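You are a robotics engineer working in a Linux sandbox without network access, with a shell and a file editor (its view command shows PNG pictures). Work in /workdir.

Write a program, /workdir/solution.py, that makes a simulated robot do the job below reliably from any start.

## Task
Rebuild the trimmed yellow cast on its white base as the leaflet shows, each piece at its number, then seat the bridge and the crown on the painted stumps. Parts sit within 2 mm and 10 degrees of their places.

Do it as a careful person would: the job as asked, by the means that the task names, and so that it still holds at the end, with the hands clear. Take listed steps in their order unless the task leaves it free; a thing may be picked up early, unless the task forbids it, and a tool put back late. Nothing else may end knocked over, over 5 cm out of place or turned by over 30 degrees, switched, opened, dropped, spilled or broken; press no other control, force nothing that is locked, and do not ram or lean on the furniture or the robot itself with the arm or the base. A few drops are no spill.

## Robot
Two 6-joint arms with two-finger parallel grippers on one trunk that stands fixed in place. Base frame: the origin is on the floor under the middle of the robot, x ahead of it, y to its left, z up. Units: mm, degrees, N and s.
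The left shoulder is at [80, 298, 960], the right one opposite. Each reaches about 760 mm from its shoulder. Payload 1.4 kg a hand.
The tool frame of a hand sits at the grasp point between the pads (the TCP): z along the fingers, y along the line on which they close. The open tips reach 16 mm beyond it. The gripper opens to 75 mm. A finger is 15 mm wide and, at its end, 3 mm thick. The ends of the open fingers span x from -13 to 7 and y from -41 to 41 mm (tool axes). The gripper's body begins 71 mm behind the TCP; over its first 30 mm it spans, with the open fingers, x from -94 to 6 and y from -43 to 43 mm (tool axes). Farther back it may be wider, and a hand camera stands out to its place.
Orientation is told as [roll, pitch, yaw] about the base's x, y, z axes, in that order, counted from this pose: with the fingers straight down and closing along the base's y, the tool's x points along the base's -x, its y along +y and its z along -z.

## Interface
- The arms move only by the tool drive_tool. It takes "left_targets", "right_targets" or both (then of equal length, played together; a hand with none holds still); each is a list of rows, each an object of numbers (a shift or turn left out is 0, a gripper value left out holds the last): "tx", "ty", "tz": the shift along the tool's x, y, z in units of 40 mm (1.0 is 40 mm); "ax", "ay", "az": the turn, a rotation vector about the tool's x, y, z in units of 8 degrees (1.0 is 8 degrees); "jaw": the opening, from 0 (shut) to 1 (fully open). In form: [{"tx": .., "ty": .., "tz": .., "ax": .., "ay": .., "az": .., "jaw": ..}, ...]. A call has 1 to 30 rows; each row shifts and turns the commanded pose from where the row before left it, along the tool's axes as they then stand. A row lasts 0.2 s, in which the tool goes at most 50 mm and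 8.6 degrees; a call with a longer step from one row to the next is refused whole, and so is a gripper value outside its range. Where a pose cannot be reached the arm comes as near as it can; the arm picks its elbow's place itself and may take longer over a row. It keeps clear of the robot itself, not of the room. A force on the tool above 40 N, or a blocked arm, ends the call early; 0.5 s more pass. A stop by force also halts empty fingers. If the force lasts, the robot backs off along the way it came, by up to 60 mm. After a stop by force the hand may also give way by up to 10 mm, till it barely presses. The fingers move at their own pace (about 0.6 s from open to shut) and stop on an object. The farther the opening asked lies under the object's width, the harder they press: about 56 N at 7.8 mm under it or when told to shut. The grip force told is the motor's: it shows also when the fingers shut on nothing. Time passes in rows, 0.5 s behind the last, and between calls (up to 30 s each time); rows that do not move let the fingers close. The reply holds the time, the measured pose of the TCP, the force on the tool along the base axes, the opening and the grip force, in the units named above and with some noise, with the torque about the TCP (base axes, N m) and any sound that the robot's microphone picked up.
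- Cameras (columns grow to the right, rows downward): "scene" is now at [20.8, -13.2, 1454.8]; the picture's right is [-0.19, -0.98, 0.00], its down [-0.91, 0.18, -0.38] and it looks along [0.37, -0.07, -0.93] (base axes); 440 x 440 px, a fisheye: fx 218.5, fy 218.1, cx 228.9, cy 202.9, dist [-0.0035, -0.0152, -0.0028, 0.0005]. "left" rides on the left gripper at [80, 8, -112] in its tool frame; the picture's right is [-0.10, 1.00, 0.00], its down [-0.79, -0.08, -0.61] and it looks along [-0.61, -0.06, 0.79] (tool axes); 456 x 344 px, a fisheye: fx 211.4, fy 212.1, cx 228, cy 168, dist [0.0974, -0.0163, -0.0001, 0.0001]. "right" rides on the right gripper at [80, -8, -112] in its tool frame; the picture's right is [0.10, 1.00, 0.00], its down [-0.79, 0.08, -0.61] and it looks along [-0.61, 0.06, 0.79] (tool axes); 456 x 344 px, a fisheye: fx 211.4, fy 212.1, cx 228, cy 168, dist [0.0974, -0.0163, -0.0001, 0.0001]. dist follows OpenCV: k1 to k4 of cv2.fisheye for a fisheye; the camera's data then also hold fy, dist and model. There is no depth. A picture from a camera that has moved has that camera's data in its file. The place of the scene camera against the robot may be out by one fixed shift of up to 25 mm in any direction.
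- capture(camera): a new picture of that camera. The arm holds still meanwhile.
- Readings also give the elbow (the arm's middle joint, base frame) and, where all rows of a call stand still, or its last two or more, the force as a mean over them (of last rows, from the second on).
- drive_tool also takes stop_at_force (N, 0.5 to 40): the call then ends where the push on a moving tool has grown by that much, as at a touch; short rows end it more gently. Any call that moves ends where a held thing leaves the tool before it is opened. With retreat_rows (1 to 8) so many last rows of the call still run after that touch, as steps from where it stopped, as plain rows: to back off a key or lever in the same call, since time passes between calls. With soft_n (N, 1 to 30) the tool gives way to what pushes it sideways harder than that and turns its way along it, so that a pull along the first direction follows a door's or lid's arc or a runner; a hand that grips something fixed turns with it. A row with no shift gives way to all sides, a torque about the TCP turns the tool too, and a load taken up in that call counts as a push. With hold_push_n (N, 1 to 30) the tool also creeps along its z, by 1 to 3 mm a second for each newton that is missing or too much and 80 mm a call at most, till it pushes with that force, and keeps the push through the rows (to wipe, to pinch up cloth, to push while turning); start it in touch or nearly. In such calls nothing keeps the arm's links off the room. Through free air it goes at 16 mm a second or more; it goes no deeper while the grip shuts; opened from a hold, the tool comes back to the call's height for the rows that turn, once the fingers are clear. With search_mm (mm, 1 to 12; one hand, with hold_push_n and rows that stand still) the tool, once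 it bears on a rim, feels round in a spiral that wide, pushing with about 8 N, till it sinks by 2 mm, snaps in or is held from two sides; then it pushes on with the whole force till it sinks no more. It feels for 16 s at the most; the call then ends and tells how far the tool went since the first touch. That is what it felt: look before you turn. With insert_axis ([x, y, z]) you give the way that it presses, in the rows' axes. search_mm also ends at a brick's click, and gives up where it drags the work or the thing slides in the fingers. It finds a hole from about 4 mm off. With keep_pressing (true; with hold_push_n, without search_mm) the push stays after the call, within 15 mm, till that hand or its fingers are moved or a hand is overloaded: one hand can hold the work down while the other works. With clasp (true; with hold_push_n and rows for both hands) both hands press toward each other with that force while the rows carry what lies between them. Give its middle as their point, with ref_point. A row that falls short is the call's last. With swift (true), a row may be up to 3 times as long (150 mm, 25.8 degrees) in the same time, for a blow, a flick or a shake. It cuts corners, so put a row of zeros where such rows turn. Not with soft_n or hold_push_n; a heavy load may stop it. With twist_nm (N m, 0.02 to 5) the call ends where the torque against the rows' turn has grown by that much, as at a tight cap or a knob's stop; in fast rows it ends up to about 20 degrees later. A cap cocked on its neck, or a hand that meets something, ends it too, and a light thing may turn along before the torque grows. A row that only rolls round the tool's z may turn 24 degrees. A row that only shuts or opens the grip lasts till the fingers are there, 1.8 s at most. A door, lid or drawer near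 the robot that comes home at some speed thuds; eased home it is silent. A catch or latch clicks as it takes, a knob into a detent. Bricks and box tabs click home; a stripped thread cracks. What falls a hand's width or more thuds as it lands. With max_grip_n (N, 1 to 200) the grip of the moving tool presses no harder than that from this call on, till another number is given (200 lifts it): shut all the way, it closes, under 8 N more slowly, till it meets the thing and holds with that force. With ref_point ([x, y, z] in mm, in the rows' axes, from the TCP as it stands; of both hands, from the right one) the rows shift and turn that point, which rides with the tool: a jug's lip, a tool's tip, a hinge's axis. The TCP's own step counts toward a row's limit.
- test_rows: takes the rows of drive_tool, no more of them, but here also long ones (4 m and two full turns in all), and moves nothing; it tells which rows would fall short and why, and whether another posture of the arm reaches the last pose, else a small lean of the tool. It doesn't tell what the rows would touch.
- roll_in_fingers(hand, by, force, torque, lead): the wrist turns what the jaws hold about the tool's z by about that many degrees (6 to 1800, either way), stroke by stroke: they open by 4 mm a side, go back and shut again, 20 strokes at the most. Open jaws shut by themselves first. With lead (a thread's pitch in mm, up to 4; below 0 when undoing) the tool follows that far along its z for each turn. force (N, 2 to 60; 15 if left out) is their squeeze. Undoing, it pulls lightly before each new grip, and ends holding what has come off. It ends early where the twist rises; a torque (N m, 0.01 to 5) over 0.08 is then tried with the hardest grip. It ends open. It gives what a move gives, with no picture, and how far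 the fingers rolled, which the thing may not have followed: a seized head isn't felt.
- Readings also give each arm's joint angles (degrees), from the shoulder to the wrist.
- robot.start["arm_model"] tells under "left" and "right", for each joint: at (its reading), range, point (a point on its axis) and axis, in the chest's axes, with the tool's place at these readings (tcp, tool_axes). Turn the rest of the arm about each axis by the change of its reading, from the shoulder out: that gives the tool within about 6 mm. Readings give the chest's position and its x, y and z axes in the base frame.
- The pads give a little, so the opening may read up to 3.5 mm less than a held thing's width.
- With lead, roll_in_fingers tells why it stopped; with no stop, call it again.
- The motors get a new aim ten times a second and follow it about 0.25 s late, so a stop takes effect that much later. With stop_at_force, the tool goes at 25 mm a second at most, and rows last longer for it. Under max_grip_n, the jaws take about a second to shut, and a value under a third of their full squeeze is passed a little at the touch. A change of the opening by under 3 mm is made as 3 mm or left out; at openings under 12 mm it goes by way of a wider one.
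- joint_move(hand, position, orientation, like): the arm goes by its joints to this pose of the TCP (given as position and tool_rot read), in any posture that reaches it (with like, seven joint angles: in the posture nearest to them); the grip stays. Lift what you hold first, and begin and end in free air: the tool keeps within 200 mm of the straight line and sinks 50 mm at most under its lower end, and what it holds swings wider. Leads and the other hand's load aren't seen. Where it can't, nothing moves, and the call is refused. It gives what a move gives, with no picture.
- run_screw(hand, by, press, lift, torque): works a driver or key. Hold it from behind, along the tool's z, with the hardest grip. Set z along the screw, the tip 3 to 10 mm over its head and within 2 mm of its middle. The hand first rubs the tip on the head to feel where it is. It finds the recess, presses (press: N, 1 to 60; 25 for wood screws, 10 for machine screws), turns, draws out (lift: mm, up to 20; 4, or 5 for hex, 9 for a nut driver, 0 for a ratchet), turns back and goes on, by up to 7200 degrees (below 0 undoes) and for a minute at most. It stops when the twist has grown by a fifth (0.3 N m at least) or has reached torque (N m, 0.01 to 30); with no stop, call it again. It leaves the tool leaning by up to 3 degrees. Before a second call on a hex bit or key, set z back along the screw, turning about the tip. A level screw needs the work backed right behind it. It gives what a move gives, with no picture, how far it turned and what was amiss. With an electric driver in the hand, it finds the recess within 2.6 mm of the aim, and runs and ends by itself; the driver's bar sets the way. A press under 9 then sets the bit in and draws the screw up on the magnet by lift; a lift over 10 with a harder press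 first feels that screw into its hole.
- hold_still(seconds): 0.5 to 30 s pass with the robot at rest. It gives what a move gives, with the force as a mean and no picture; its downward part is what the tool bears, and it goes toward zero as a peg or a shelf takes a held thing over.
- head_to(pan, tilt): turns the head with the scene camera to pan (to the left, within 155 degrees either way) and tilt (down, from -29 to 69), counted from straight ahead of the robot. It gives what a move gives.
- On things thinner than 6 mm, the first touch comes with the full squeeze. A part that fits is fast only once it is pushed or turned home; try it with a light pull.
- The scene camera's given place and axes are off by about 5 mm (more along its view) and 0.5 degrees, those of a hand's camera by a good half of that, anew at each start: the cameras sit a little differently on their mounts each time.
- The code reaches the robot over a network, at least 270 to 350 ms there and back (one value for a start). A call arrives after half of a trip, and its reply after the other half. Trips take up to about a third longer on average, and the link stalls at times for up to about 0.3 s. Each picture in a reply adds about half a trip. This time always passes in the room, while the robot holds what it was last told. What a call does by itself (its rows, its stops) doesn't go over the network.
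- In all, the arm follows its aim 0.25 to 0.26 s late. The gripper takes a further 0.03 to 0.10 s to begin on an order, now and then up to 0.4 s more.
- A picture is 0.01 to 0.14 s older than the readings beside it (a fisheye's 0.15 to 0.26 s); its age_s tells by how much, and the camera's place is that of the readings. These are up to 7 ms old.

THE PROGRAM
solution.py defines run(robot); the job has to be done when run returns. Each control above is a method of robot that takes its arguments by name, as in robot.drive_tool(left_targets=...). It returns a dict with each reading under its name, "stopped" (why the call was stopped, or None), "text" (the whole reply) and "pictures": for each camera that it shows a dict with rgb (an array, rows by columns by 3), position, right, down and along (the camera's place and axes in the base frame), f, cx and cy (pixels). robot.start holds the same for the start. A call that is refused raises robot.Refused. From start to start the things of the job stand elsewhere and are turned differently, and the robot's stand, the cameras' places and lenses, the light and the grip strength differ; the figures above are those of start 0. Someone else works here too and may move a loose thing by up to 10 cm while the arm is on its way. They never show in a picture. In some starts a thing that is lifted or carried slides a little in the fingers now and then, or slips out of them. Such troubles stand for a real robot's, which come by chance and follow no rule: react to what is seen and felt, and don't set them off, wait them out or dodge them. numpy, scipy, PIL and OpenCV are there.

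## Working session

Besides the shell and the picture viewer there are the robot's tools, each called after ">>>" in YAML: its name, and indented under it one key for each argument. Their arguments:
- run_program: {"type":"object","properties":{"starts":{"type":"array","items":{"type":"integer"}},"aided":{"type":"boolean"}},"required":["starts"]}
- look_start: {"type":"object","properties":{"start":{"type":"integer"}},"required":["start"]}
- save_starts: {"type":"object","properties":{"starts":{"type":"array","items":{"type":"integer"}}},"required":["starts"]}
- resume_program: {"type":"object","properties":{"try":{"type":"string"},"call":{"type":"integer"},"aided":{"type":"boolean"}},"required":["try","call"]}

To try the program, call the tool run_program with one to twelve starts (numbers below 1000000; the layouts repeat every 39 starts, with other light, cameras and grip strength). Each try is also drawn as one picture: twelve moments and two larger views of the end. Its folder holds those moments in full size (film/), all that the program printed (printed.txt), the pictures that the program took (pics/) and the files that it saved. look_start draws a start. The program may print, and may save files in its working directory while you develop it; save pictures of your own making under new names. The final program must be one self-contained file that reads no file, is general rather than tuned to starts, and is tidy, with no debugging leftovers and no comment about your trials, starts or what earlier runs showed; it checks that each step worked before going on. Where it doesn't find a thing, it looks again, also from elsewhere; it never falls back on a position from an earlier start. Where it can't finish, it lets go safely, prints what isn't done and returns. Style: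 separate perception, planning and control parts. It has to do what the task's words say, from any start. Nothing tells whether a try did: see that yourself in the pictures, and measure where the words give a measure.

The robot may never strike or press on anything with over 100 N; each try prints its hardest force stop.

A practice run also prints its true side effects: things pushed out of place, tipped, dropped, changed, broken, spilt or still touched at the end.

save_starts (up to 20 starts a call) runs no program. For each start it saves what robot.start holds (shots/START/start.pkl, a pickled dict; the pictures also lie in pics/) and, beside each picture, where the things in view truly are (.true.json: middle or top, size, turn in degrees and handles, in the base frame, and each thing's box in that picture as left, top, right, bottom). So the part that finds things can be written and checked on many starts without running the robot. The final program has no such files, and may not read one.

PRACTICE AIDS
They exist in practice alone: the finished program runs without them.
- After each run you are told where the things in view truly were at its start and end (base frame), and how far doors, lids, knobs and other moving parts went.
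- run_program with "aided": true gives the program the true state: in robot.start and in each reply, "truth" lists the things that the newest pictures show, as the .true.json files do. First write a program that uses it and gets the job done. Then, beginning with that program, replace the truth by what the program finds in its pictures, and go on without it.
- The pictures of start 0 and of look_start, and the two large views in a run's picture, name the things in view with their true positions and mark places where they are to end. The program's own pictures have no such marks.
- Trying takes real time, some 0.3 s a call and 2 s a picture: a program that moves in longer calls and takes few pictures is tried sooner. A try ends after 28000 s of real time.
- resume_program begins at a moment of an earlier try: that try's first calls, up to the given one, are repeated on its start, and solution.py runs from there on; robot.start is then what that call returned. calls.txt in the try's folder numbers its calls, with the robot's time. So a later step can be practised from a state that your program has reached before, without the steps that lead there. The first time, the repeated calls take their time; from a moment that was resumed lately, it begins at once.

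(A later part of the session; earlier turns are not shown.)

```bash
cd /workdir; cat src/55_routes.py src/57_grips.py
```

```text
# ======================================================================================
# Planning: routes, and places to look from.
# ======================================================================================

def upright_tool(yaw, pitch, roll=0.0):
    """A stack of tool poses at the origin, turned from fingers-down by angles in degrees."""
    yaw, pitch, roll = np.radians(np.broadcast_arrays(yaw, pitch, roll))
    poses = np.tile(np.eye(4), yaw.shape + (1, 1))
    poses[..., :3, :3] = rotations(2, yaw) @ rotations(1, pitch) @ rotations(0, roll) @ FINGERS_DOWN[:3, :3]
    return poses


def viewpoints(calibration, room, target, distances, aims, opening, slack=20.0):
    """The reachable, clear tool poses that show the target at those distances and aims.

    An aim is the angle from the tool's z toward the fingers, as seen from the camera.
    Returns their joints, and the cameras' places.
    """
    outward = np.degrees(np.arctan2(*(target - calibration.kinematics.root)[1::-1]))
    yaw, pitch, roll, distance, aim = (a.ravel() for a in np.meshgrid(
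        outward + np.arange(-110, 111, 20), np.arange(-66, 13, 11), (-22, 0, 22), distances, np.radians(aims)))
    poses = upright_tool(yaw, pitch, roll)
    in_tool = calibration.mount[:3, 3] + distance[:, None] * np.c_[-np.sin(aim), 0 * aim, np.cos(aim)]
    poses[:, :3, 3] = target - np.einsum("nij,nj->ni", poses[:, :3, :3], in_tool)
    joints = calibration.joints_for(poses)
    keep = (calibration.kinematics.margin(joints) > 5) & (poses[:, 2, 3] > BENCH + 54)
    poses, joints = poses[keep], joints[keep]
    keep = np.minimum(*room.clearance(poses, opening)) > slack
    return joints[keep], (poses[keep] @ calibration.mount)[:, :3, 3]


def posture_toward(calibration, room, target, distances, cost, slack):
    """The posture that shows a target from near by, and from the side that costs least, or None."""
    joints, cameras = viewpoints(calibration, room, target, distances, (5, 14), 0, slack)
    if not len(joints):
        return None
    return joints[np.argmin(cost(unit(cameras - target)) + np.linalg.norm(cameras - target, axis=1) / 250
                            + np.abs(joints[:, 4:] - [90, 0]).sum(1) / 1200)]


def calibration_posture(calibration, room, opening, tried, near):
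    """A posture that shows the base: from afar a plain one, from near the one that is most unlike the others."""
    target = room.base[:3, 3]
    for distances in ((115, 150), (150, 190), (190, 240))[0 if near else 1:]:
        joints, cameras = viewpoints(calibration, room, target, distances, (10, 16), opening, 15 if near else 35)
        steep = unit(cameras - target)[:, 2]
        joints, steep = joints[steep > 0.6], steep[steep > 0.6]
        if len(joints) > 20:
            break
    if not len(joints):
        raise Trouble("an arm cannot look at the base")
    weights = [2, 1, 1, 1.5, 1.5, 1]
    unlike = np.min([np.linalg.norm((joints - other) * weights, axis=1) for other in tried or [0]], 0)
    plain = 100 * steep - np.abs(joints[:, 4:] - [90, 0]).sum(1)
    return joints[np.argmax(unlike if near else np.minimum(unlike, 40) * 3 + plain)]


def route(calibration, room, start, goal, opening, load=None):
    """Waypoints of joints from start to goal that keep clear of the room, or None."""
    ends = calibration.tool(np.array([start, goal]))
    needed = np.minimum(15.0, np.minimum(*room.clearance(ends, opening, load=load)) - 1.5)

    def lowest(poses):
        return carried(poses, finger_points(opening) if load is None else load)[..., 2].min(-1)

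    def raised(pose, rise, back):
        away = -room.leaflet[:3, 1] * back + [0, 0, rise]
        for drawn_in in (0, 25, 50, 90):
            joints = calibration.joints_for(shift(*(away - drawn_in * unit((pose[:3, 3] - calibration.kinematics.root) * [1, 1, 0]))) @ pose)
            if calibration.kinematics.margin(joints) > 0:
                break
        return joints

    def stretch(a, b, straight):
        joints = np.linspace(a, b, int(np.abs(b - a).max() / 2.5) + 2)
        if straight:
            poses = calibration.tool(joints)
            poses[:, :3, 3] = np.linspace(poses[0, :3, 3], poses[-1, :3, 3], len(poses))
            joints = calibration.joints_for(poses)
        return joints[1:]

    lifts = [(0, 0), (22, 0), (45, 0), (80, 20), (130, 60), (60, 80), (190, 120)]
    for first, last in sorted(itertools.product(lifts, lifts), key=lambda pair: np.sum(pair)):
        up, over = raised(ends[0], *first), raised(ends[1], *last)
        for straight in (True, False) if load is not None else (False, True):
            path = np.vstack([stretch(start, up, False), stretch(up, over, straight), stretch(over, goal, False)])
            if calibration.kinematics.margin(path).min() < min(0, calibration.kinematics.margin(np.array([start, goal])).min()) - 1:
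                continue
            poses = calibration.tool(path)
            from_ends = np.linalg.norm(poses[:, None, :3, 3] - ends[:, :3, 3], axis=2)
            aside = np.linalg.norm(poses[:, None, :2, 3] - ends[:, :2, 3], axis=2)
            if (lowest(poses) < np.minimum((lowest(ends) - 2 + 0.3 * aside).min(1), BENCH + 44)).any():
                continue
            if (np.minimum(*room.clearance(poses, opening, load=load)) > np.minimum(needed + 0.15 * from_ends, 20).min(1)).all():
                return path
    return None


# ======================================================================================
# Planning: how to grip a part, and where to put it down for another grip.
# ======================================================================================

PICK_PLAY, RELEASE_PLAY = 14.0, 9.0


@dataclass
class Grips:
    """Ways to hold a part: the tool's poses in the part's frame, the widths held, and how poor each grip is."""
    poses: np.ndarray
    widths: np.ndarray
    costs: np.ndarray

    def __getitem__(self, index):
        return Grips(self.poses[index], self.widths[index], self.costs[index])


def grips_across(part, frame):
    """The grips that close along the y axis of a frame on the part, rated by how the pads bear."""
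    step, half, far = 0.5, 90, 1e5
    x, z = np.meshgrid(*[np.arange(-half, half + 1) * step] * 2, indexing="ij")
    faces = []
    for side in (1, -1):
        eye = apply(frame, (0, side * far, 0))
        distance, _ = part.shape.cast(eye, unit(apply(frame, np.c_[x.ravel(), 0 * x.ravel(), z.ravel()]) - eye))
        faces.append(np.maximum(far - distance, -99).reshape(x.shape).astype(np.float32))
    pad = np.array([(u, v) for v in np.arange(15.5, -4, -1.2) for u in np.arange(5.7, v - 21.7, -1.2)])
    places = np.stack(np.meshgrid(*[np.arange(-10, 10.1, 1.0)] * 2, indexing="ij"), -1)
    found = []
    for angle, flip in itertools.product(np.arange(-180, 180, 7.5), (0, 180)):
        axes = turn("y", angle) @ turn("z", flip) @ FINGERS_DOWN
        points = places[:, :, None] + (pad - PAD_MIDDLE[::2]) @ axes[:3:2, :3:2].T
        cells = np.round(points / step).astype(int) + half
        heights = np.array([face[cells[..., 0], cells[..., 1]] for face in faces])
        tops = heights.max(-1)
        bearing = np.clip(1 - (tops[..., None] - heights) / 0.9, 0, 1) * (heights > -99)
        bearing /= bearing.sum(-1, keepdims=True) + 1e-9
        centres = bearing @ pad
        spreads = (np.einsum("sijp,pa,pb->sijab", bearing, pad, pad, optimize=True) - centres[..., None] * centres[..., None, :]).mean(0)
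        apart = (centres[0] - centres[1])[..., None]
        skew = (apart * np.linalg.solve(spreads + 0.5 * np.eye(2), apart)).sum((-1, -2))
        size = np.maximum(np.linalg.det(spreads), 0) ** 0.25
        quality = (size + ndimage.minimum_filter(size, 3)) / 2 * np.exp(-1.2 * skew)
        for i, j in np.argwhere(quality > 0.5):
            tool = frame @ shift(places[i, j, 0], (tops[0, i, j] - tops[1, i, j]) / 2, places[i, j, 1]) @ axes @ shift(*-PAD_MIDDLE)
            u, v = centres[:, i, j].mean(0)
            found.append((tool, tops[:, i, j].sum(), quality[i, j], apply(tool, (u, 0, v))))
    return found


def tip_heights(tools, widths):
    """The height of the lowest point of the open fingers."""
    return carried(tools, PAD_CORNERS)[..., 2].min(-1) - np.abs(tools[..., 2, 1]) * (widths + PICK_PLAY + 6) / 2


def fair_grips(tools, widths, floor):
    """Which tool poses come from above, close about level and keep the fingers over a floor."""
    return (tip_heights(tools, widths) > floor + 0.3) & (tools[:, 2, 2] < -0.55) & (np.abs(tools[:, 2, 1]) < 0.5)


@functools.lru_cache(maxsize=None)
def grips_of(part):
    """The fair grips of a part: across the arch, and along it or over its height."""
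    body = shift(0, 0, 5)
    turns = [turn("z", 0), turn("z", 90)]
    if np.ptp(part.hull[:, 0]) > 20:
        turns = [turn("z", yaw) for yaw in (-16, -8, 0, 8, 16)] + [turn("x", 90)]
    poses, widths, quality, contacts = map(np.array, zip(*(grip for axes in turns for grip in grips_across(part, body @ axes))))
    fair = [fair_grips(pose @ poses, widths, 0.0) for pose in [shift(0, 0, -0.27 * part.entry), shift(0, 0, 0.3 * part.foot)] + part.rests]
    usual = quality[fair[0] & (poses[:, 2, 2] < -0.9) & (np.abs(poses[:, 1, 1]) > 0.9)].max()
    costs = 2.0 * np.maximum(np.log(usual / quality), -0.05) + 0.07 * np.linalg.norm(contacts - body[:3, 3], axis=1)
    classes = np.unique(poses[:, :3, :3].round(2).reshape(-1, 9), axis=0, return_inverse=True)[1].ravel()
    keep = np.zeros(len(costs), bool)
    for first, second in itertools.combinations_with_replacement(fair, 2):
        order = np.array([k for k in np.lexsort((costs, classes)) if first[k] and second[k] and costs[k] < 2.5], int)
        keep[order[np.arange(len(order)) - np.searchsorted(classes[order], classes[order]) < 4]] = True
    return Grips(poses, widths, costs)[keep]


def hover_rise(tools, part, pose):
    """How far over its grips of a lying or standing part the open hand is clear of it."""
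    return apply(pose, part.hull)[:, 2].max() + 15 - carried(tools, PAD_CORNERS)[..., 2].min(-1)


def lifted(tools, rise):
    tools = np.array(tools)
    tools[..., 2, 3] += rise
    return tools


def squared(held, grip):
    """A part's pose in the tool's frame as flat pads leave it: off the grip that was meant only along them."""
    pad = shift(*PAD_MIDDLE)
    slip = to_twist(inverse(pad) @ held @ grip @ pad) * [1, 0, 1, 0, 1, 0]
    return pad @ from_twist(slip) @ inverse(grip @ pad)


def landing_beside(part, seated):
    """A place in the frame of a part's seat where it lands flat, clear of the hole and of its neighbours."""
    if part not in PIECES:
        return np.array([0.0, -2.8])
    index, across = PIECES.index(part), np.zeros(3)
    for other, end, way in zip((index - 1, index + 1), ENDS[index], (1, -1)):
        if 0 <= other < len(PIECES) and PIECES[other] in seated:
            across += way * (inverse(part.seat) @ arch_pose(end))[:3, 0]
    return (3.0 * across + [0, -3.0, 0])[:2]


def reach_costs(calibrations, tools, rises, give=0.0):
    """The strain on the arms at tool poses and at some heights over them."""
    costs = np.zeros((len(calibrations),) + tools.shape[:-2])
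    for cost, calibration in zip(costs, calibrations):
        for rise in rises:
            joints = calibration.joints_for(lifted(tools, rise))
            margin = calibration.kinematics.margin(joints)
            strain = 0.06 * np.maximum(11 - margin, 0) + 0.02 * np.maximum(45 - joints[..., 2], 0) + np.abs(joints[..., 4] - 90) / 150
            cost[...] = np.maximum(cost, np.where(margin > 3 - 2 * give, strain, np.inf))
    return costs


def add_crowding(room, part, costs, tools, openings, least, wanted, give=0.0):
    """Adds the cost of the room that the hand lacks to those of the costs that are finite."""
    live = np.flatnonzero(np.isfinite(costs).any(0))
    for opening in np.unique(np.round(openings[live] * 2)):
        some = live[np.round(openings[live] * 2) == opening]
        body, tips = room.clearance(tools[some], opening / 2, part)
        lack = 0.04 * np.maximum(16 - body, 0) + 0.3 * np.maximum(wanted - tips, 0)
        costs[:, some] += np.where((body > 7 - 3 * give) & (tips > least - 0.5 * give), lack, np.inf)


class Planner:
    """Finds the grip that takes a part to its seat, if need be by way of the bench and further grips.

    Costs come as arrays with a row for each arm and a column for each grip.
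    """

    STAGE_COST, SEAT_HOVER, GIVE = 3.0, 33.0, 1.4

    def __init__(self, part, room, calibrations, shunned=()):
        self.part, self.room, self.calibrations, self.grips = part, room, calibrations, grips_of(part)
        self.own = np.tile(self.grips.costs, (len(calibrations), 1))
        for arm, grip in shunned:
            self.own[arm] += 0.8 * (np.einsum("nij,ij->n", self.grips.poses[:, :3, :3], grip[:3, :3]) > 2.9)
        self.finish = self.seat_costs(self.grips)
        self.stages, self.table, self.checked = [], np.zeros((0,) + self.own.shape), []
        self.unused_rests = [part.rests[:1], part.rests[1:6]]

    def seat_costs(self, grips, give=0.0):
        """The costs of seating the part; a grip that has been taken already is allowed some give."""
        part, seat = self.part, self.room.base @ self.part.seat
        tools, hover = seat @ grips.poses, self.SEAT_HOVER + part.foot - part.seat[2, 3]
        sight = unit(carried(grips.poses, self.calibrations[0].mount[None, :3, 3] * [1, 0, 1])[:, 0])
        slant, tilt = np.degrees(np.arccos(np.clip([sight[:, 2], -grips.poses[:, 2, 2]], -1, 1)))
        low = carried(tools, PAD_CORNERS)[..., 2].min(-1) - self.room.base[2, 3]
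        costs = (reach_costs(self.calibrations, tools, (0, hover), give) + 0.012 * tilt
                 + 0.05 * np.maximum(np.abs(slant - 36) - 18, 0) + 0.2 * np.maximum(3 - low, 0))
        costs[:, (tilt > 55 + 3 * give) | (slant > 76 + 3 * give) | (low < -0.32 * part.entry - give)] = np.inf
        short = lifted(tools, np.maximum(0.3 * part.entry + give, 1 - low))
        add_crowding(self.room, part, costs, short, grips.widths, -0.6, 1.5, give)
        add_crowding(self.room, part, costs, short, grips.widths + RELEASE_PLAY, 0.5, 1.5, give)
        add_crowding(self.room, part, costs, lifted(tools, hover), grips.widths, 3, 0, give)
        return costs

    def rest_costs(self, grips, pose, floor, thorough=True, give=0.0):
        """The costs of gripping the part, or letting it go, where it rests at a pose."""
        tools = pose @ grips.poses
        costs = np.full((len(self.calibrations), len(tools)), np.inf)
        tips, fair = tip_heights(tools, grips.widths) - floor, fair_grips(tools, grips.widths, floor - give)
        fair[fair] = carried(tools[fair], HAND_CORNERS)[..., 2].min(-1) > BENCH + 7 - 3 * give
        rise = hover_rise(tools[fair], self.part, pose)
        costs[:, fair] = (reach_costs(self.calibrations, tools[fair], (0, rise) if thorough else (rise,), give)
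                          + 0.6 * (1 + tools[fair, 2, 2]))
        if thorough:
            openings = grips.widths + PICK_PLAY
            add_crowding(self.room, self.part, costs, lifted(tools, np.maximum(4 - tips, 0)), openings, 0.5, 3, give)
            add_crowding(self.room, self.part, costs, lifted(tools, 30), openings, 3, 0, give)
        return costs

    def add_stages(self, rests, near):
        """Adds the poses of those rests on clear spots of the bench to the places for a change of grip."""
        room_left = ndimage.distance_transform_edt(self.room.open_bench) * CELL
        for find in self.room.loose.values():
            if find.part is not self.part:
                room_left = np.minimum(room_left, np.linalg.norm(GRID[..., :2] - find.middle[:2], axis=2) - 15)
        reach = np.min([np.linalg.norm((GRID - c.kinematics.root)[..., :2], axis=2) for c in self.calibrations], 0)
        merit = np.minimum(room_left, 60) - 0.15 * np.maximum(reach - 420, 0) - 0.3 * np.maximum(290 - GRID[..., 0], 0)
        merit[room_left < 24] = -np.inf
        for _ in range(9):
            cell = np.unravel_index(merit.argmax(), merit.shape)
            if not np.isfinite(merit[cell]):
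                break
            spot = GRID[cell]
            merit[np.linalg.norm(GRID - spot, axis=2) < 55] = -np.inf
            way = np.linalg.norm(spot - near) + np.linalg.norm(spot - self.room.base[:3, 3])
            cost = self.STAGE_COST + way / 1000 + 0.01 * max(50 - room_left[cell], 0)
            self.stages += [(shift(*spot) @ turn("z", yaw) @ rest, cost) for rest in rests for yaw in range(0, 360, 20)]
        rows = [np.float32(self.rest_costs(self.grips, pose, BENCH, False)) for pose, _ in self.stages[len(self.table):]]
        self.table = np.array(list(self.table) + rows, np.float32).reshape((-1,) + self.own.shape)
        self.checked += [False] * len(rows)

    def values(self):
        """What is left to pay from each stage on, and from each grip on."""
        fees, value, onward = np.array([cost for _, cost in self.stages]), self.finish, np.zeros(0)
        for _ in range(3 if self.stages else 0):
            onward = fees + (self.table + np.float32(self.own + value)).min((1, 2))
            value = np.minimum(self.finish, (self.table + np.float32(onward)[:, None, None]).min(0))
        return onward, value

    def solve(self, near, choose):
        """The first step of the cheapest plan; choose gives that step, its cost, and the stage that it leads to."""
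        while True:
            for _ in range(40):
                onward, value = self.values()
                step, cost, stage = choose(onward, value)
                if not np.isfinite(cost) or stage is None or self.checked[stage]:
                    break
                self.table[stage], self.checked[stage] = self.rest_costs(self.grips, self.stages[stage][0], BENCH), True
            if cost < (np.inf if self.stages or not self.unused_rests else self.STAGE_COST + 1):
                return step
            if not self.unused_rests:
                raise Trouble("no grip takes the %s to its seat" % self.part.name)
            self.add_stages(self.unused_rests.pop(0), near)

    def first_grip(self, find):
        """The arm's index and the grip for a part where it was found."""
        floor = self.room.base[2, 3] if find.floor is None else find.floor
        start = self.own + self.rest_costs(self.grips, find.pose, floor)

        def choose(onward, value):
            arm, grip = np.unravel_index((start + value).argmin(), start.shape)
            staged = value[arm, grip] < self.finish[arm, grip]
            return (arm, self.grips[grip]), (start + value)[arm, grip], (self.table[:, arm, grip] + onward).argmin() if staged else None

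        return self.solve(find.middle, choose)

    def destination(self, arm, held, width, near, must_stage=False):
        """Where to put down a part that an arm holds, or None if it can go to its seat."""
        grip = Grips(inverse(held)[None], np.array([width]), np.zeros(1))
        direct = np.inf if must_stage else self.seat_costs(grip, self.GIVE)[arm, 0]
        if np.isfinite(direct) and (not self.stages or direct < self.STAGE_COST + 1):
            return None

        def choose(onward, _):
            best = (None, direct, None)
            for stage in np.argsort(onward):
                if onward[stage] >= best[1]:
                    break
                pose = self.stages[stage][0]
                if onward[stage] + self.rest_costs(grip, pose, BENCH, False, self.GIVE)[arm, 0] < best[1]:
                    cost = onward[stage] + self.rest_costs(grip, pose, BENCH, True, self.GIVE)[arm, 0]
                    best = min(best, (pose, cost, stage), key=lambda item: item[1])
            return best

        return self.solve(near, choose)
```

```bash
cd /workdir; cat src/60_arm.py src/70_job.py
```

```text
# ======================================================================================
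# Control: one arm.
# ======================================================================================

class Arm:
    """Moves an arm along paths of joints, making up for their softness, friction and play."""

    STIFFNESS = np.array([80, 80, 80, 10, 10, 10.0])
    LAG = np.array([0.30, 0.72, 0.62, 0.55, 0.42, 0.40])
    SAG = np.array([0.0, 0.12, 0.08, -0.03, 0.0, 0.0])
    PLAY = np.array([0.24, 0.0, 0.0, 0.0, 0.05, 0.04])
    LEAST_STEP = np.array([0.18, 0.35, 0.40, 0.40, 0.32, 0.22])
    SCATTER = np.array([0.16, 0.17, 0.22, 0.17, 0.14, 0.12])

    def __init__(self, robot, hand):
        self.robot, self.hand = robot, hand
        self.calibration = Calibration(hand)
        self.kinematics = self.calibration.kinematics
        self.jaw = 1.0
        self.joints = None
        self._read(robot.start)
        self.command = self.kinematics.forward(self.motors)

    def _read(self, reply, passed=()):
        """Takes the motors' angles; the joints trail them through their play."""
        axes = Rotation.from_euler("xyz", reply[self.hand + "_tool_rot"], degrees=True).as_matrix()
        self.motors = self.kinematics.solve(make_pose(axes @ FINGERS_DOWN[:3, :3], reply[self.hand + "_position"]))
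        joints = self.motors if self.joints is None else self.joints
        for command in passed:
            joints = np.clip(joints, command - self.LAG - self.PLAY, command + self.LAG + self.PLAY)
        self.joints = np.clip(joints, self.motors - self.PLAY, self.motors + self.PLAY)
        self.opening = reply[self.hand + "_width"]
        self.reply = reply

    @property
    def tool(self):
        return self.calibration.tool(self.joints)

    @property
    def relaxed(self):
        """The command under which no joint is pulled from where it is."""
        return self.motors - self.SAG

    def reset_command(self):
        """Makes the commanded pose known again, by commanding the pose that is read."""
        command = self.kinematics.forward(self.relaxed)
        angles = Rotation.from_matrix(command[:3, :3] @ FINGERS_DOWN[:3, :3]).as_euler("xyz", degrees=True)
        try:
            self._read(self.robot.joint_move(hand=self.hand, position=command[:3, 3].tolist(), orientation=angles.tolist()))
        except self.robot.Refused:
            say('REFUSED', self.motors.round()) #DEV
            if np.abs(self.kinematics.solve(self.command) - self.motors).max() < 2:
                return
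        self.command = command

    def look(self):
        picture = Picture(self.robot.capture(camera=self.hand)["pictures"][self.hand], self.calibration.white)
        motors = self.kinematics.solve(picture.camera @ inverse(self.calibration.nominal_mount))
        self.motors, self.joints = motors, np.clip(self.joints, motors - self.PLAY, motors + self.PLAY)
        picture.joints, picture.opening = self.joints, self.opening
        picture.camera = self.calibration.camera(self.joints)
        return picture

    def send(self, commands, **options):
        """Plays commanded joints, a row each, or more where the step is too long."""
        poses = [self.command]
        for pose in self.kinematics.forward(np.asarray(commands)):
            count = int(np.max(np.divide(separation(poses[-1], pose), (48, 8.2)))) + 1
            poses += [between(poses[-1], pose, (k + 1) / count) for k in range(count)]
        for first in range(0, len(poses) - 1, 30):
            batch, rows = poses[first:first + 31], []
            for last, pose in zip(batch, batch[1:]):
                twist = to_twist(inverse(last) @ pose)
                steps = np.r_[twist[:3] / 40, np.degrees(twist[3:]) / 8].tolist()
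                rows.append(dict(zip(("tx", "ty", "tz", "ax", "ay", "az"), steps), jaw=self.jaw))
            reply = self.robot.drive_tool(**{self.hand + "_targets": rows}, **options)
            self._read(reply, () if reply["stopped"] else self.kinematics.solve(np.array(batch)))
            self.command = batch[-1]
            if 'short' in reply['text']: say('SHORT', reply['text'][reply['text'].index('short')-60:][:160]) #DEV
            if reply["stopped"]:
                self.reset_command()
                raise Trouble("the %s arm was stopped: %s" % (self.hand, reply["stopped"]))

    def led(self, path):
        """The commands that draw the joints along a path, and the one that lets them rest at its end."""
        steps = np.diff(np.vstack([self.joints, path]), axis=0)
        share = np.abs(steps).max(1, keepdims=True) / (np.abs(steps).max(1).sum() + 1e-9)
        ways = np.tanh((steps / (share + 1e-9) / 0.2) ** 3)
        ends = path[-1] + self.PLAY * ways[-1] + (self.motors - self.joints) * (1 - np.abs(ways[-1]))
        return list(path + (self.LAG + self.PLAY) * ways + (self.motors - self.joints) * (1 - np.abs(ways)) - self.SAG), ends - self.SAG

    def paced(self, waypoints, speed):
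        """Rows along straight stretches of joints, starting and ending gently; speed is in mm a row."""
        corners = np.vstack([self.joints, waypoints])
        fine = np.vstack([np.linspace(a, b, 12, endpoint=False) for a, b in zip(corners, corners[1:])] + [corners[-1:]])
        poses = self.kinematics.forward(fine)
        moves = np.linalg.norm(np.diff(poses[:, :3, 3], axis=0), axis=1)
        turns = Rotation.from_matrix(poses[1:, :3, :3] @ poses[:-1, :3, :3].transpose(0, 2, 1)).magnitude()
        way = np.r_[0, np.cumsum(np.maximum(moves / speed, np.degrees(turns) / min(7.0, speed / 3)) + 1e-9)]
        count = int(np.ceil(way[-1])) + 2
        pace = np.minimum(1, np.minimum(np.arange(1, count + 1), np.arange(count, 0, -1)) / 3)
        marks = np.cumsum(pace) / pace.sum() * way[-1]
        return np.array([np.interp(marks, way, column) for column in fine.T]).T

    def glide(self, waypoints, speed=38, rest=1):
        if np.abs(self.kinematics.solve(self.command) - self.motors).max() > 7:
            self.reset_command()
        commands, end = self.led(self.paced(np.atleast_2d(waypoints), speed))
        self.send(commands + commands[-1:] + [end] * rest)

    def line_to(self, pose):
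        return self.calibration.joints_for(np.array([between(self.tool, pose, f) for f in np.linspace(0, 1, 7)[1:]]))

    def slide(self, pose, speed=8):
        """Moves the tool straight to a pose, as far as the joints allow."""
        self.glide(np.clip(self.line_to(pose), self.kinematics.LOW, self.kinematics.HIGH), speed)

    def rise(self, height, speed=7):
        self.slide(shift(0, 0, height) @ self.tool, speed)

    def relax(self):
        self.send([self.relaxed])

    def lower(self, pose):
        """Lowers the tool gently to about a pose, until it bears on something. Returns whether it does."""
        self.slide(shift(0, 0, -2) @ pose, 4)
        while self.tool[2, 3] > pose[2, 3] - 12:
            height = self.tool[2, 3]
            self.slide(make_pose(pose[:3, :3], (*pose[:2, 3], height - 5)), 4)
            note(kind='lower',z=height-pose[2,3],moved=height-self.tool[2,3]) #DEV
            if height - self.tool[2, 3] < 1.8:
                return True
        return False

    def set_fingers(self, opening, rows=3, **options):
        self.jaw = float(np.clip(opening / FULL_OPENING, 0, 1))
        self.send([self.relaxed] * rows, **options)

    def jacobian(self, point):
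        return self.kinematics.jacobian(self.joints + self.calibration.offsets(self.joints), point)

    def load(self, force, point):
        """What to add to a command so that a point of the tool pushes down with a force (N)."""
        return np.degrees(np.degrees(self.jacobian(point)[2]) / 1000 * -force / self.STIFFNESS)

    def miss(self, pose, point):
        """The shift (mm) and the turn (degrees) that a point of the tool lacks to be at a pose."""
        change = change_between(self.tool @ shift(*point), pose @ shift(*point))
        return np.r_[change[:3], np.degrees(change[3:])]

    def small_step(self, change, point, weights, moving=(0, 0, 0, 0, 0, 0)):
        """The joints' step that best gives a point of the tool a small shift (mm) and turn (degrees).

        A joint either sticks or slips by some tenths of a degree, so only those move that help,
        besides those that are moving anyway. The first joint has too much play to be of use.
        """
        jacobian, wanted = np.asarray(weights)[:, None] * self.jacobian(point), np.asarray(weights) * change
        best = (np.inf, np.zeros(6))
        for chosen in itertools.product((False,), *[(False, True)] * 5):
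            chosen = np.logical_or(chosen, moving)
            columns, step = jacobian[:, chosen], np.zeros(6)
            step[chosen] = np.linalg.solve(columns.T @ columns + 0.05 * np.eye(chosen.sum()), columns.T @ wanted)
            doubt = np.hypot(0.7 * self.SCATTER, np.maximum(self.LEAST_STEP - np.abs(step), 0)) * (chosen & ~np.array(moving, bool))
            spread = jacobian * doubt * np.array([1, 1, 0 if any(moving) else 1, 1, 1, 1])[:, None]
            cost = ((wanted - jacobian @ step) ** 2).sum() + (spread ** 2).sum()
            if cost < best[0]:
                best = (cost, step)
        return best[1]

    def stepped(self, step):
        """The commands that draw the joints by a small step, and that let them rest there."""
        way = np.sign(step)
        rest = np.where(way == 0, self.motors, self.joints + step + self.PLAY * way) - self.SAG
        return rest + self.LAG * way, rest

    def nudge(self, change, point, weights):
        """One small step toward a shift and a turn of a point of the tool."""
        drawn, rest = self.stepped(self.small_step(change, point, weights))
        self.send([(self.relaxed + drawn) / 2] + [drawn] * 3 + [rest])

    def peck(self, change, point, bearing):
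        """Moves a point of the tool over a surface and sets it down with a light push; the shoulder does the lifting."""
        shoulder = np.eye(6)[1]
        step = self.small_step(change, point, (1, 1, 3, 0.25, 0.25, 0.25), shoulder)
        up = shoulder / self.jacobian(point)[2, 1]
        lead = np.sign(up) * self.LAG
        drawn, rest = self.stepped(step * (1 - shoulder))
        landing = rest + step * shoulder - lead
        rows = [self.relaxed + 2 * up + lead] * 2 if bearing else []
        high = step * shoulder + 2 * up + lead if bearing else 0
        self.send(rows + [drawn + high] * 2 + [rest + high] + [landing - 1.5 * up] * 2
                  + [landing + self.load(force, point) for force in (1.5, 3, 3, 3)])

    def press(self, force, point, shake=1.0):
        """Pushes down at a point of the tool, and shakes the wrist a little so that nothing jams."""
        pushing = self.relaxed + self.load(force, point)
        sways = [(0, 0, 0, *shake * size * np.array([np.cos(a), np.sin(a), np.cos(2 * a)]))
                 for a, size in zip(np.arange(8) * np.pi / 2, (1, 1, 1, 1, 0.7, 0.7, 0.4, 0.4))]
        self.send([(self.relaxed + pushing) / 2, pushing] + [pushing + sway for sway in sways] + [pushing])


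# ======================================================================================
# Control: getting to know the bench.
# ======================================================================================

class Workplace:
    """The two arms and what is known of the bench. One arm works while the other is parked."""

    READY = np.array([0.0, -12, 112, 72, 90, 0])
    PARKED = np.array([0.0, -52, 97, 47, 90, 0])

    def __init__(self, robot):
        self.robot = robot
        self.arms = [Arm(robot, hand) for hand in ("left", "right")]
        self.room = Room()
        self.active = None

    def travel(self, arm, goal, load=None):
        if self.active not in (None, arm):
            self.park(self.active)
        self.active = arm
        opening = arm.jaw * FULL_OPENING if load is None else arm.opening
        waypoints = route(arm.calibration, self.room, arm.joints, goal, opening, load)
        if waypoints is None:
            legs = [route(arm.calibration, self.room, *ends, opening, load) for ends in ((arm.joints, self.READY), (self.READY, goal))]
            note(kind='noway',state=pickle.dumps((arm.calibration,self.room,arm.joints,goal,opening,load))) if len([e for e in LOG if e['kind']=='noway'])<2 else 0; say('via ready') #DEV
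            if any(leg is None for leg in legs):
                raise Trouble("no clear way for the %s arm" % arm.hand)
            waypoints = np.vstack(legs)
        arm.glide(waypoints, 42 if load is None else 24, rest=2)

    def park(self, arm):
        self.travel(arm, self.PARKED)
        self.active = None

    def view(self, arm, ignore=None, steadiness=(1e-3, 1e-3)):
        """Takes a picture with a hand's camera; the fingers and the loose parts, but for one, may hide things in it."""
        picture = arm.look()
        parts = [(part.shape, find.pose) for part, find in self.room.loose.items() if part is not ignore]
        return View(picture, picture.camera, [(fingers(arm.opening), arm.tool)] + parts, information(*steadiness))

    def overview(self):
        """Parks the arms, and finds the base and the leaflet roughly with the head's camera."""
        for arm in self.arms:
            arm.reset_command()
            arm.glide(self.PARKED)
        for pan, tilt in ((0, 58), (20, 50), (-20, 66)):
            self.robot.head_to(pan=pan, tilt=tilt)
            picture = Picture(self.robot.capture(camera="scene")["pictures"]["scene"])
            centre = find_white_disc(picture, (500, 0), (300, 400))
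            if centre is not None:
                self.room.base = shift(*centre[:2], BENCH + BASE_HEIGHT)
                self.room.leaflet = find_leaflet([picture], centre, 300, (-90, 90))
            if self.room.leaflet is not None:
                return
        raise Trouble("the base or the leaflet is not to be seen")

    def calibrate(self):
        """Shows each arm the base, and its own fingers, until their places are known."""
        sightings, pictures = [], []
        for arm in self.arms:
            tried, own, gains = [], [], []
            for _ in range(14):
                seen = sum(s.calibration is arm.calibration for s in sightings)
                arm.jaw = 0.0 if seen > 1 and arm.calibration.fingers else 1.0
                tried.append(calibration_posture(arm.calibration, self.room, arm.jaw * FULL_OPENING, tried, seen > 1))
                self.travel(arm, tried[-1])
                own.append(arm.look())
                if arm.jaw:
                    sight_fingers(arm.calibration, own)
                own[-1].camera = arm.calibration.camera(arm.joints)
                view = View(own[-1], own[-1].camera, [(fingers(arm.opening), arm.tool)])
                fit = find_base(view, self.room.base[:3, 3], 25 if seen else 60)
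                if fit is None:
                    continue
                gains.append(white_gains(view.picture, fit.pose))
                sightings.append(Sighting(arm.calibration, view, fit))
                base, misfit = calibrate(sightings)
                self.room.leaflet = shift(*(base - self.room.base)[:3, 3]) @ self.room.leaflet
                self.room.base = base
                if sum(s.calibration is arm.calibration for s, m in zip(sightings, misfit) if m < 9) >= 7:
                    break
            else:
                raise Trouble("the %s camera does not see the base well" % arm.hand)
            arm.calibration.white = np.median(gains, 0)
            pictures += [(arm, picture.balanced(arm.calibration.white)) for picture in own]
            for owner, picture in pictures:
                picture.camera = owner.calibration.camera(picture.joints)
            leaflet = find_leaflet([p for _, p in pictures], self.room.leaflet[:3, 3], 60, heading(self.room.leaflet) + np.array([-8, 8]))
            if leaflet is not None:
                self.room.leaflet, self.room.leaflet_doubt = leaflet, 8.0 if arm is self.arms[-1] else 15.0
        for _, picture in pictures:
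            self.room.survey.add(picture)

    def survey(self, turned=0.0):
        """Looks over the bench in front of the leaflet with both hands' cameras."""
        middle = apply(inverse(self.room.leaflet), self.room.base[:3, 3])[0]
        targets = [apply(self.room.leaflet, (middle + x, y, 0)) for x, y in ((-170, -260), (-170, -90), (0, -90), (0, -270), (190, -260), (190, -90))]
        for arm in sorted(self.arms, key=lambda arm: arm is not self.active):
            arm.jaw = 0.0
            for target in targets:
                outward = unit((target - arm.kinematics.root) * [1, 1, 0])
                side = unit(apply(turn("z", turned), -0.45 * outward) + [0, 0, 1])
                joints = posture_toward(arm.calibration, self.room, target, (200, 240, 290), lambda sides: -sides @ side, 25)
                if joints is not None:
                    self.travel(arm, joints)
                    self.room.survey.add(arm.look())

    def close_view(self, point, cost):
        """A near view of a point, from the side that costs least; cost rates unit vectors toward the camera."""
        options = []
        for arm in self.arms:
            joints = posture_toward(arm.calibration, self.room, point, (100, 120, 145, 180), cost, 14)
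            if joints is not None:
                sight = arm.calibration.camera(joints)[:3, 3] - point
                options.append((cost(unit(sight)) + np.linalg.norm(sight) / 250 + 0.12 * (arm is not self.active), arm, joints))
        if not options:
            raise Trouble("no arm can look at %s" % np.round(point))
        _, arm, joints = min(options, key=lambda option: option[0])
        arm.jaw = 0.0
        self.travel(arm, joints)
        return self.view(arm, None, (2.5, 1.0))

    def recognise(self, parts, views, point):
        """The likely finds at a point, on whatever may bear a part there."""
        survey, racks = self.room.survey, self.room.survey.racks()
        on_rack, near_rack = racks[cell_of(point)], cv2.dilate(np.uint8(racks), disc(5))[cell_of(point)]
        bearers = [(True, BENCH + RACK_TOP), (False, BENCH), (False, BENCH + RACK_TOP)] if near_rack else [(False, BENCH)]
        if near_rack and not on_rack:
            bearers[:2] = bearers[1::-1]
        finds = []
        for racked, floor in bearers:
            along = survey.rack_heading(point) if racked else None
            yaws = range(0, 360, 12) if along is None else (along, along + 180)
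            finds += [find for find in identify(parts, views, point, racked, floor, yaws)
                      if find.part is not CROWN or along is None or find.pose[:2, 0] @ turn("z", along)[:2, 0] > 0]
            if max((find.score for find in finds), default=0) > 1.0:
                break
        return sorted(finds, key=lambda find: -find.score)

    def examine(self, parts, point):
        """Looks at a spot from several sides, until it is plain which of the parts lies there and how."""
        views, finds = [], []
        for count in range(4):
            sides = [unit(view.camera[:3, 3] - point) for view in views]
            face = finds[0].pose[:3, 1] if finds and parts[0].material == "yellow" else None
            if face is not None and max(abs(face @ side) for side in sides) > 0.55:
                face = None
            try:
                views.append(self.close_view(point, lambda d: np.abs(d[..., 2] - 0.65) + sum(np.maximum(d @ side - 0.4, 0) for side in sides)
                                             + (0 if face is None else 3 * np.maximum(0.7 - np.abs(d @ face), 0))))
            except Trouble:
                break
            finds = self.recognise(parts, views, point)
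            note(kind='examine',views=[(np.uint8(np.clip(v.picture.rgb,0,255)),v.camera,v.picture.opening,v.others[0][1]) for v in views[-1:]],point=point,racked=bool(finds) and finds[0].racked,finds=[(f.part.name,f.pose,f.score) for f in finds],count=count,parts=[p.name for p in parts]) #DEV
            if not finds or finds[0].score < (0.75 if count else 0.55):
                break
            point = finds[0].middle
            rivals = [find.score for find in finds if find.part is not finds[0].part or separation(find.pose, finds[0].pose)[1] > 40]
            if count and (parts[0].material != "yellow" or finds[0].score - max(rivals, default=0) > 0.08):
                break
        for view in views:
            self.room.survey.add(view.picture)
        return finds[0] if finds and finds[0].score > 0.9 else None

    def survey_around(self, point, radius):
        """Looks at the bench around a point from several sides, in place of what was known of it."""
        pictures = []
        for arm in sorted(self.arms, key=lambda arm: arm is not self.active):
            arm.jaw = 0.0
            for _ in range(3):
                sides = [unit(picture.camera[:3, 3] - point) for picture in pictures]
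                joints = posture_toward(arm.calibration, self.room, point, (190, 230, 270), lambda d: (
                    2 * np.abs(d[..., 2] - 0.85) + sum(6 * np.maximum(d @ side - 0.75, 0) for side in sides)), 30)
                if joints is not None and len(pictures) < 5:
                    self.travel(arm, joints)
                    pictures.append(arm.look())
        self.room.survey.forget(point, radius)
        for picture in pictures:
            self.room.survey.add(picture)

    def find_parts(self, middle=np.zeros(3), radius=np.inf):
        """Within a radius: keeps the finds that the survey bears out, and examines its other spots for missing parts."""
        def explains(find, material, spot):
            reach = np.linalg.norm(apply(find.pose, find.part.hull)[:, :2] - spot[:2], axis=1).min()
            return reach < (14 if material == find.part.material else 20 * (material == "porcelain"))

        def within(point, border):
            return np.linalg.norm((point - middle)[:2]) < radius - border

        room = self.room
        spots = [(material, spot) for material in ("yellow", "porcelain") for spot in room.survey.spots(material)
                 if within(spot, 0) and room.from_base(spot) > -2 and room.from_leaflet(spot) + room.leaflet_doubt > 8]
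        note(kind='spots',spots=list(spots)) #DEV
        for part, find in list(room.loose.items()):
            if within(find.middle, 15) and not any(explains(find, *spot) for spot in spots if spot[0] == part.material):
                room.lose(part, find.middle)
        while spots:
            missing = [part for part in PARTS if part not in room.loose and part not in room.seated]
            spots = [spot for spot in spots if not any(explains(find, *spot) for find in room.loose.values())
                     and any(part.material == spot[0] for part in missing)]
            room.map_heights([spot for _, spot in spots])
            if spots:
                material, spot = spots.pop(0)
                find = self.examine([part for part in missing if part.material == material], spot)
                if find:
                    room.loose[find.part] = find
        room.map_heights()

    def find_cast(self):
        """Finds the base anew, near where it was."""
        room = self.room
        for half, distances in ((40, (150, 190)), (130, (230, 280)), (130, (190, 240))):
            for arm in sorted(self.arms, key=lambda arm: arm is not self.active):
                joints = posture_toward(arm.calibration, room, room.base[:3, 3], distances, lambda sides: -sides[..., 2], 35)
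                if joints is not None:
                    self.travel(arm, joints)
                    view = self.view(arm)
                    fit = track_base(view, room.base, room.seated)
                    fit = fit if fit.support > 0.7 else find_base(view, room.base[:3, 3], half, room.seated)
                    if fit is not None:
                        room.base = shift(*fit.pose[:2, 3], BENCH + BASE_HEIGHT) @ turn("z", heading(fit.pose))
                        return
        raise Trouble("the base is not to be seen")

    def seek(self, part):
        """Looks for a part near where it last was, then surveys the bench anew and from other sides."""
        if part in self.room.last_seen:
            point = np.r_[self.room.last_seen.pop(part)[:2], BENCH]
            self.survey_around(point, 135)
            self.find_parts(point, 135)
        for turns in ((40, -40), (0, 80, -80)):
            if part not in self.room.loose:
                say('survey anew') #DEV
                self.room.survey = Survey()
                self.find_cast()
                for turned in turns:
                    self.survey(turned)
                self.find_parts()
        if part not in self.room.loose:
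            raise Hopeless("the %s is not to be found" % part.name)
        return self.room.loose[part]
```

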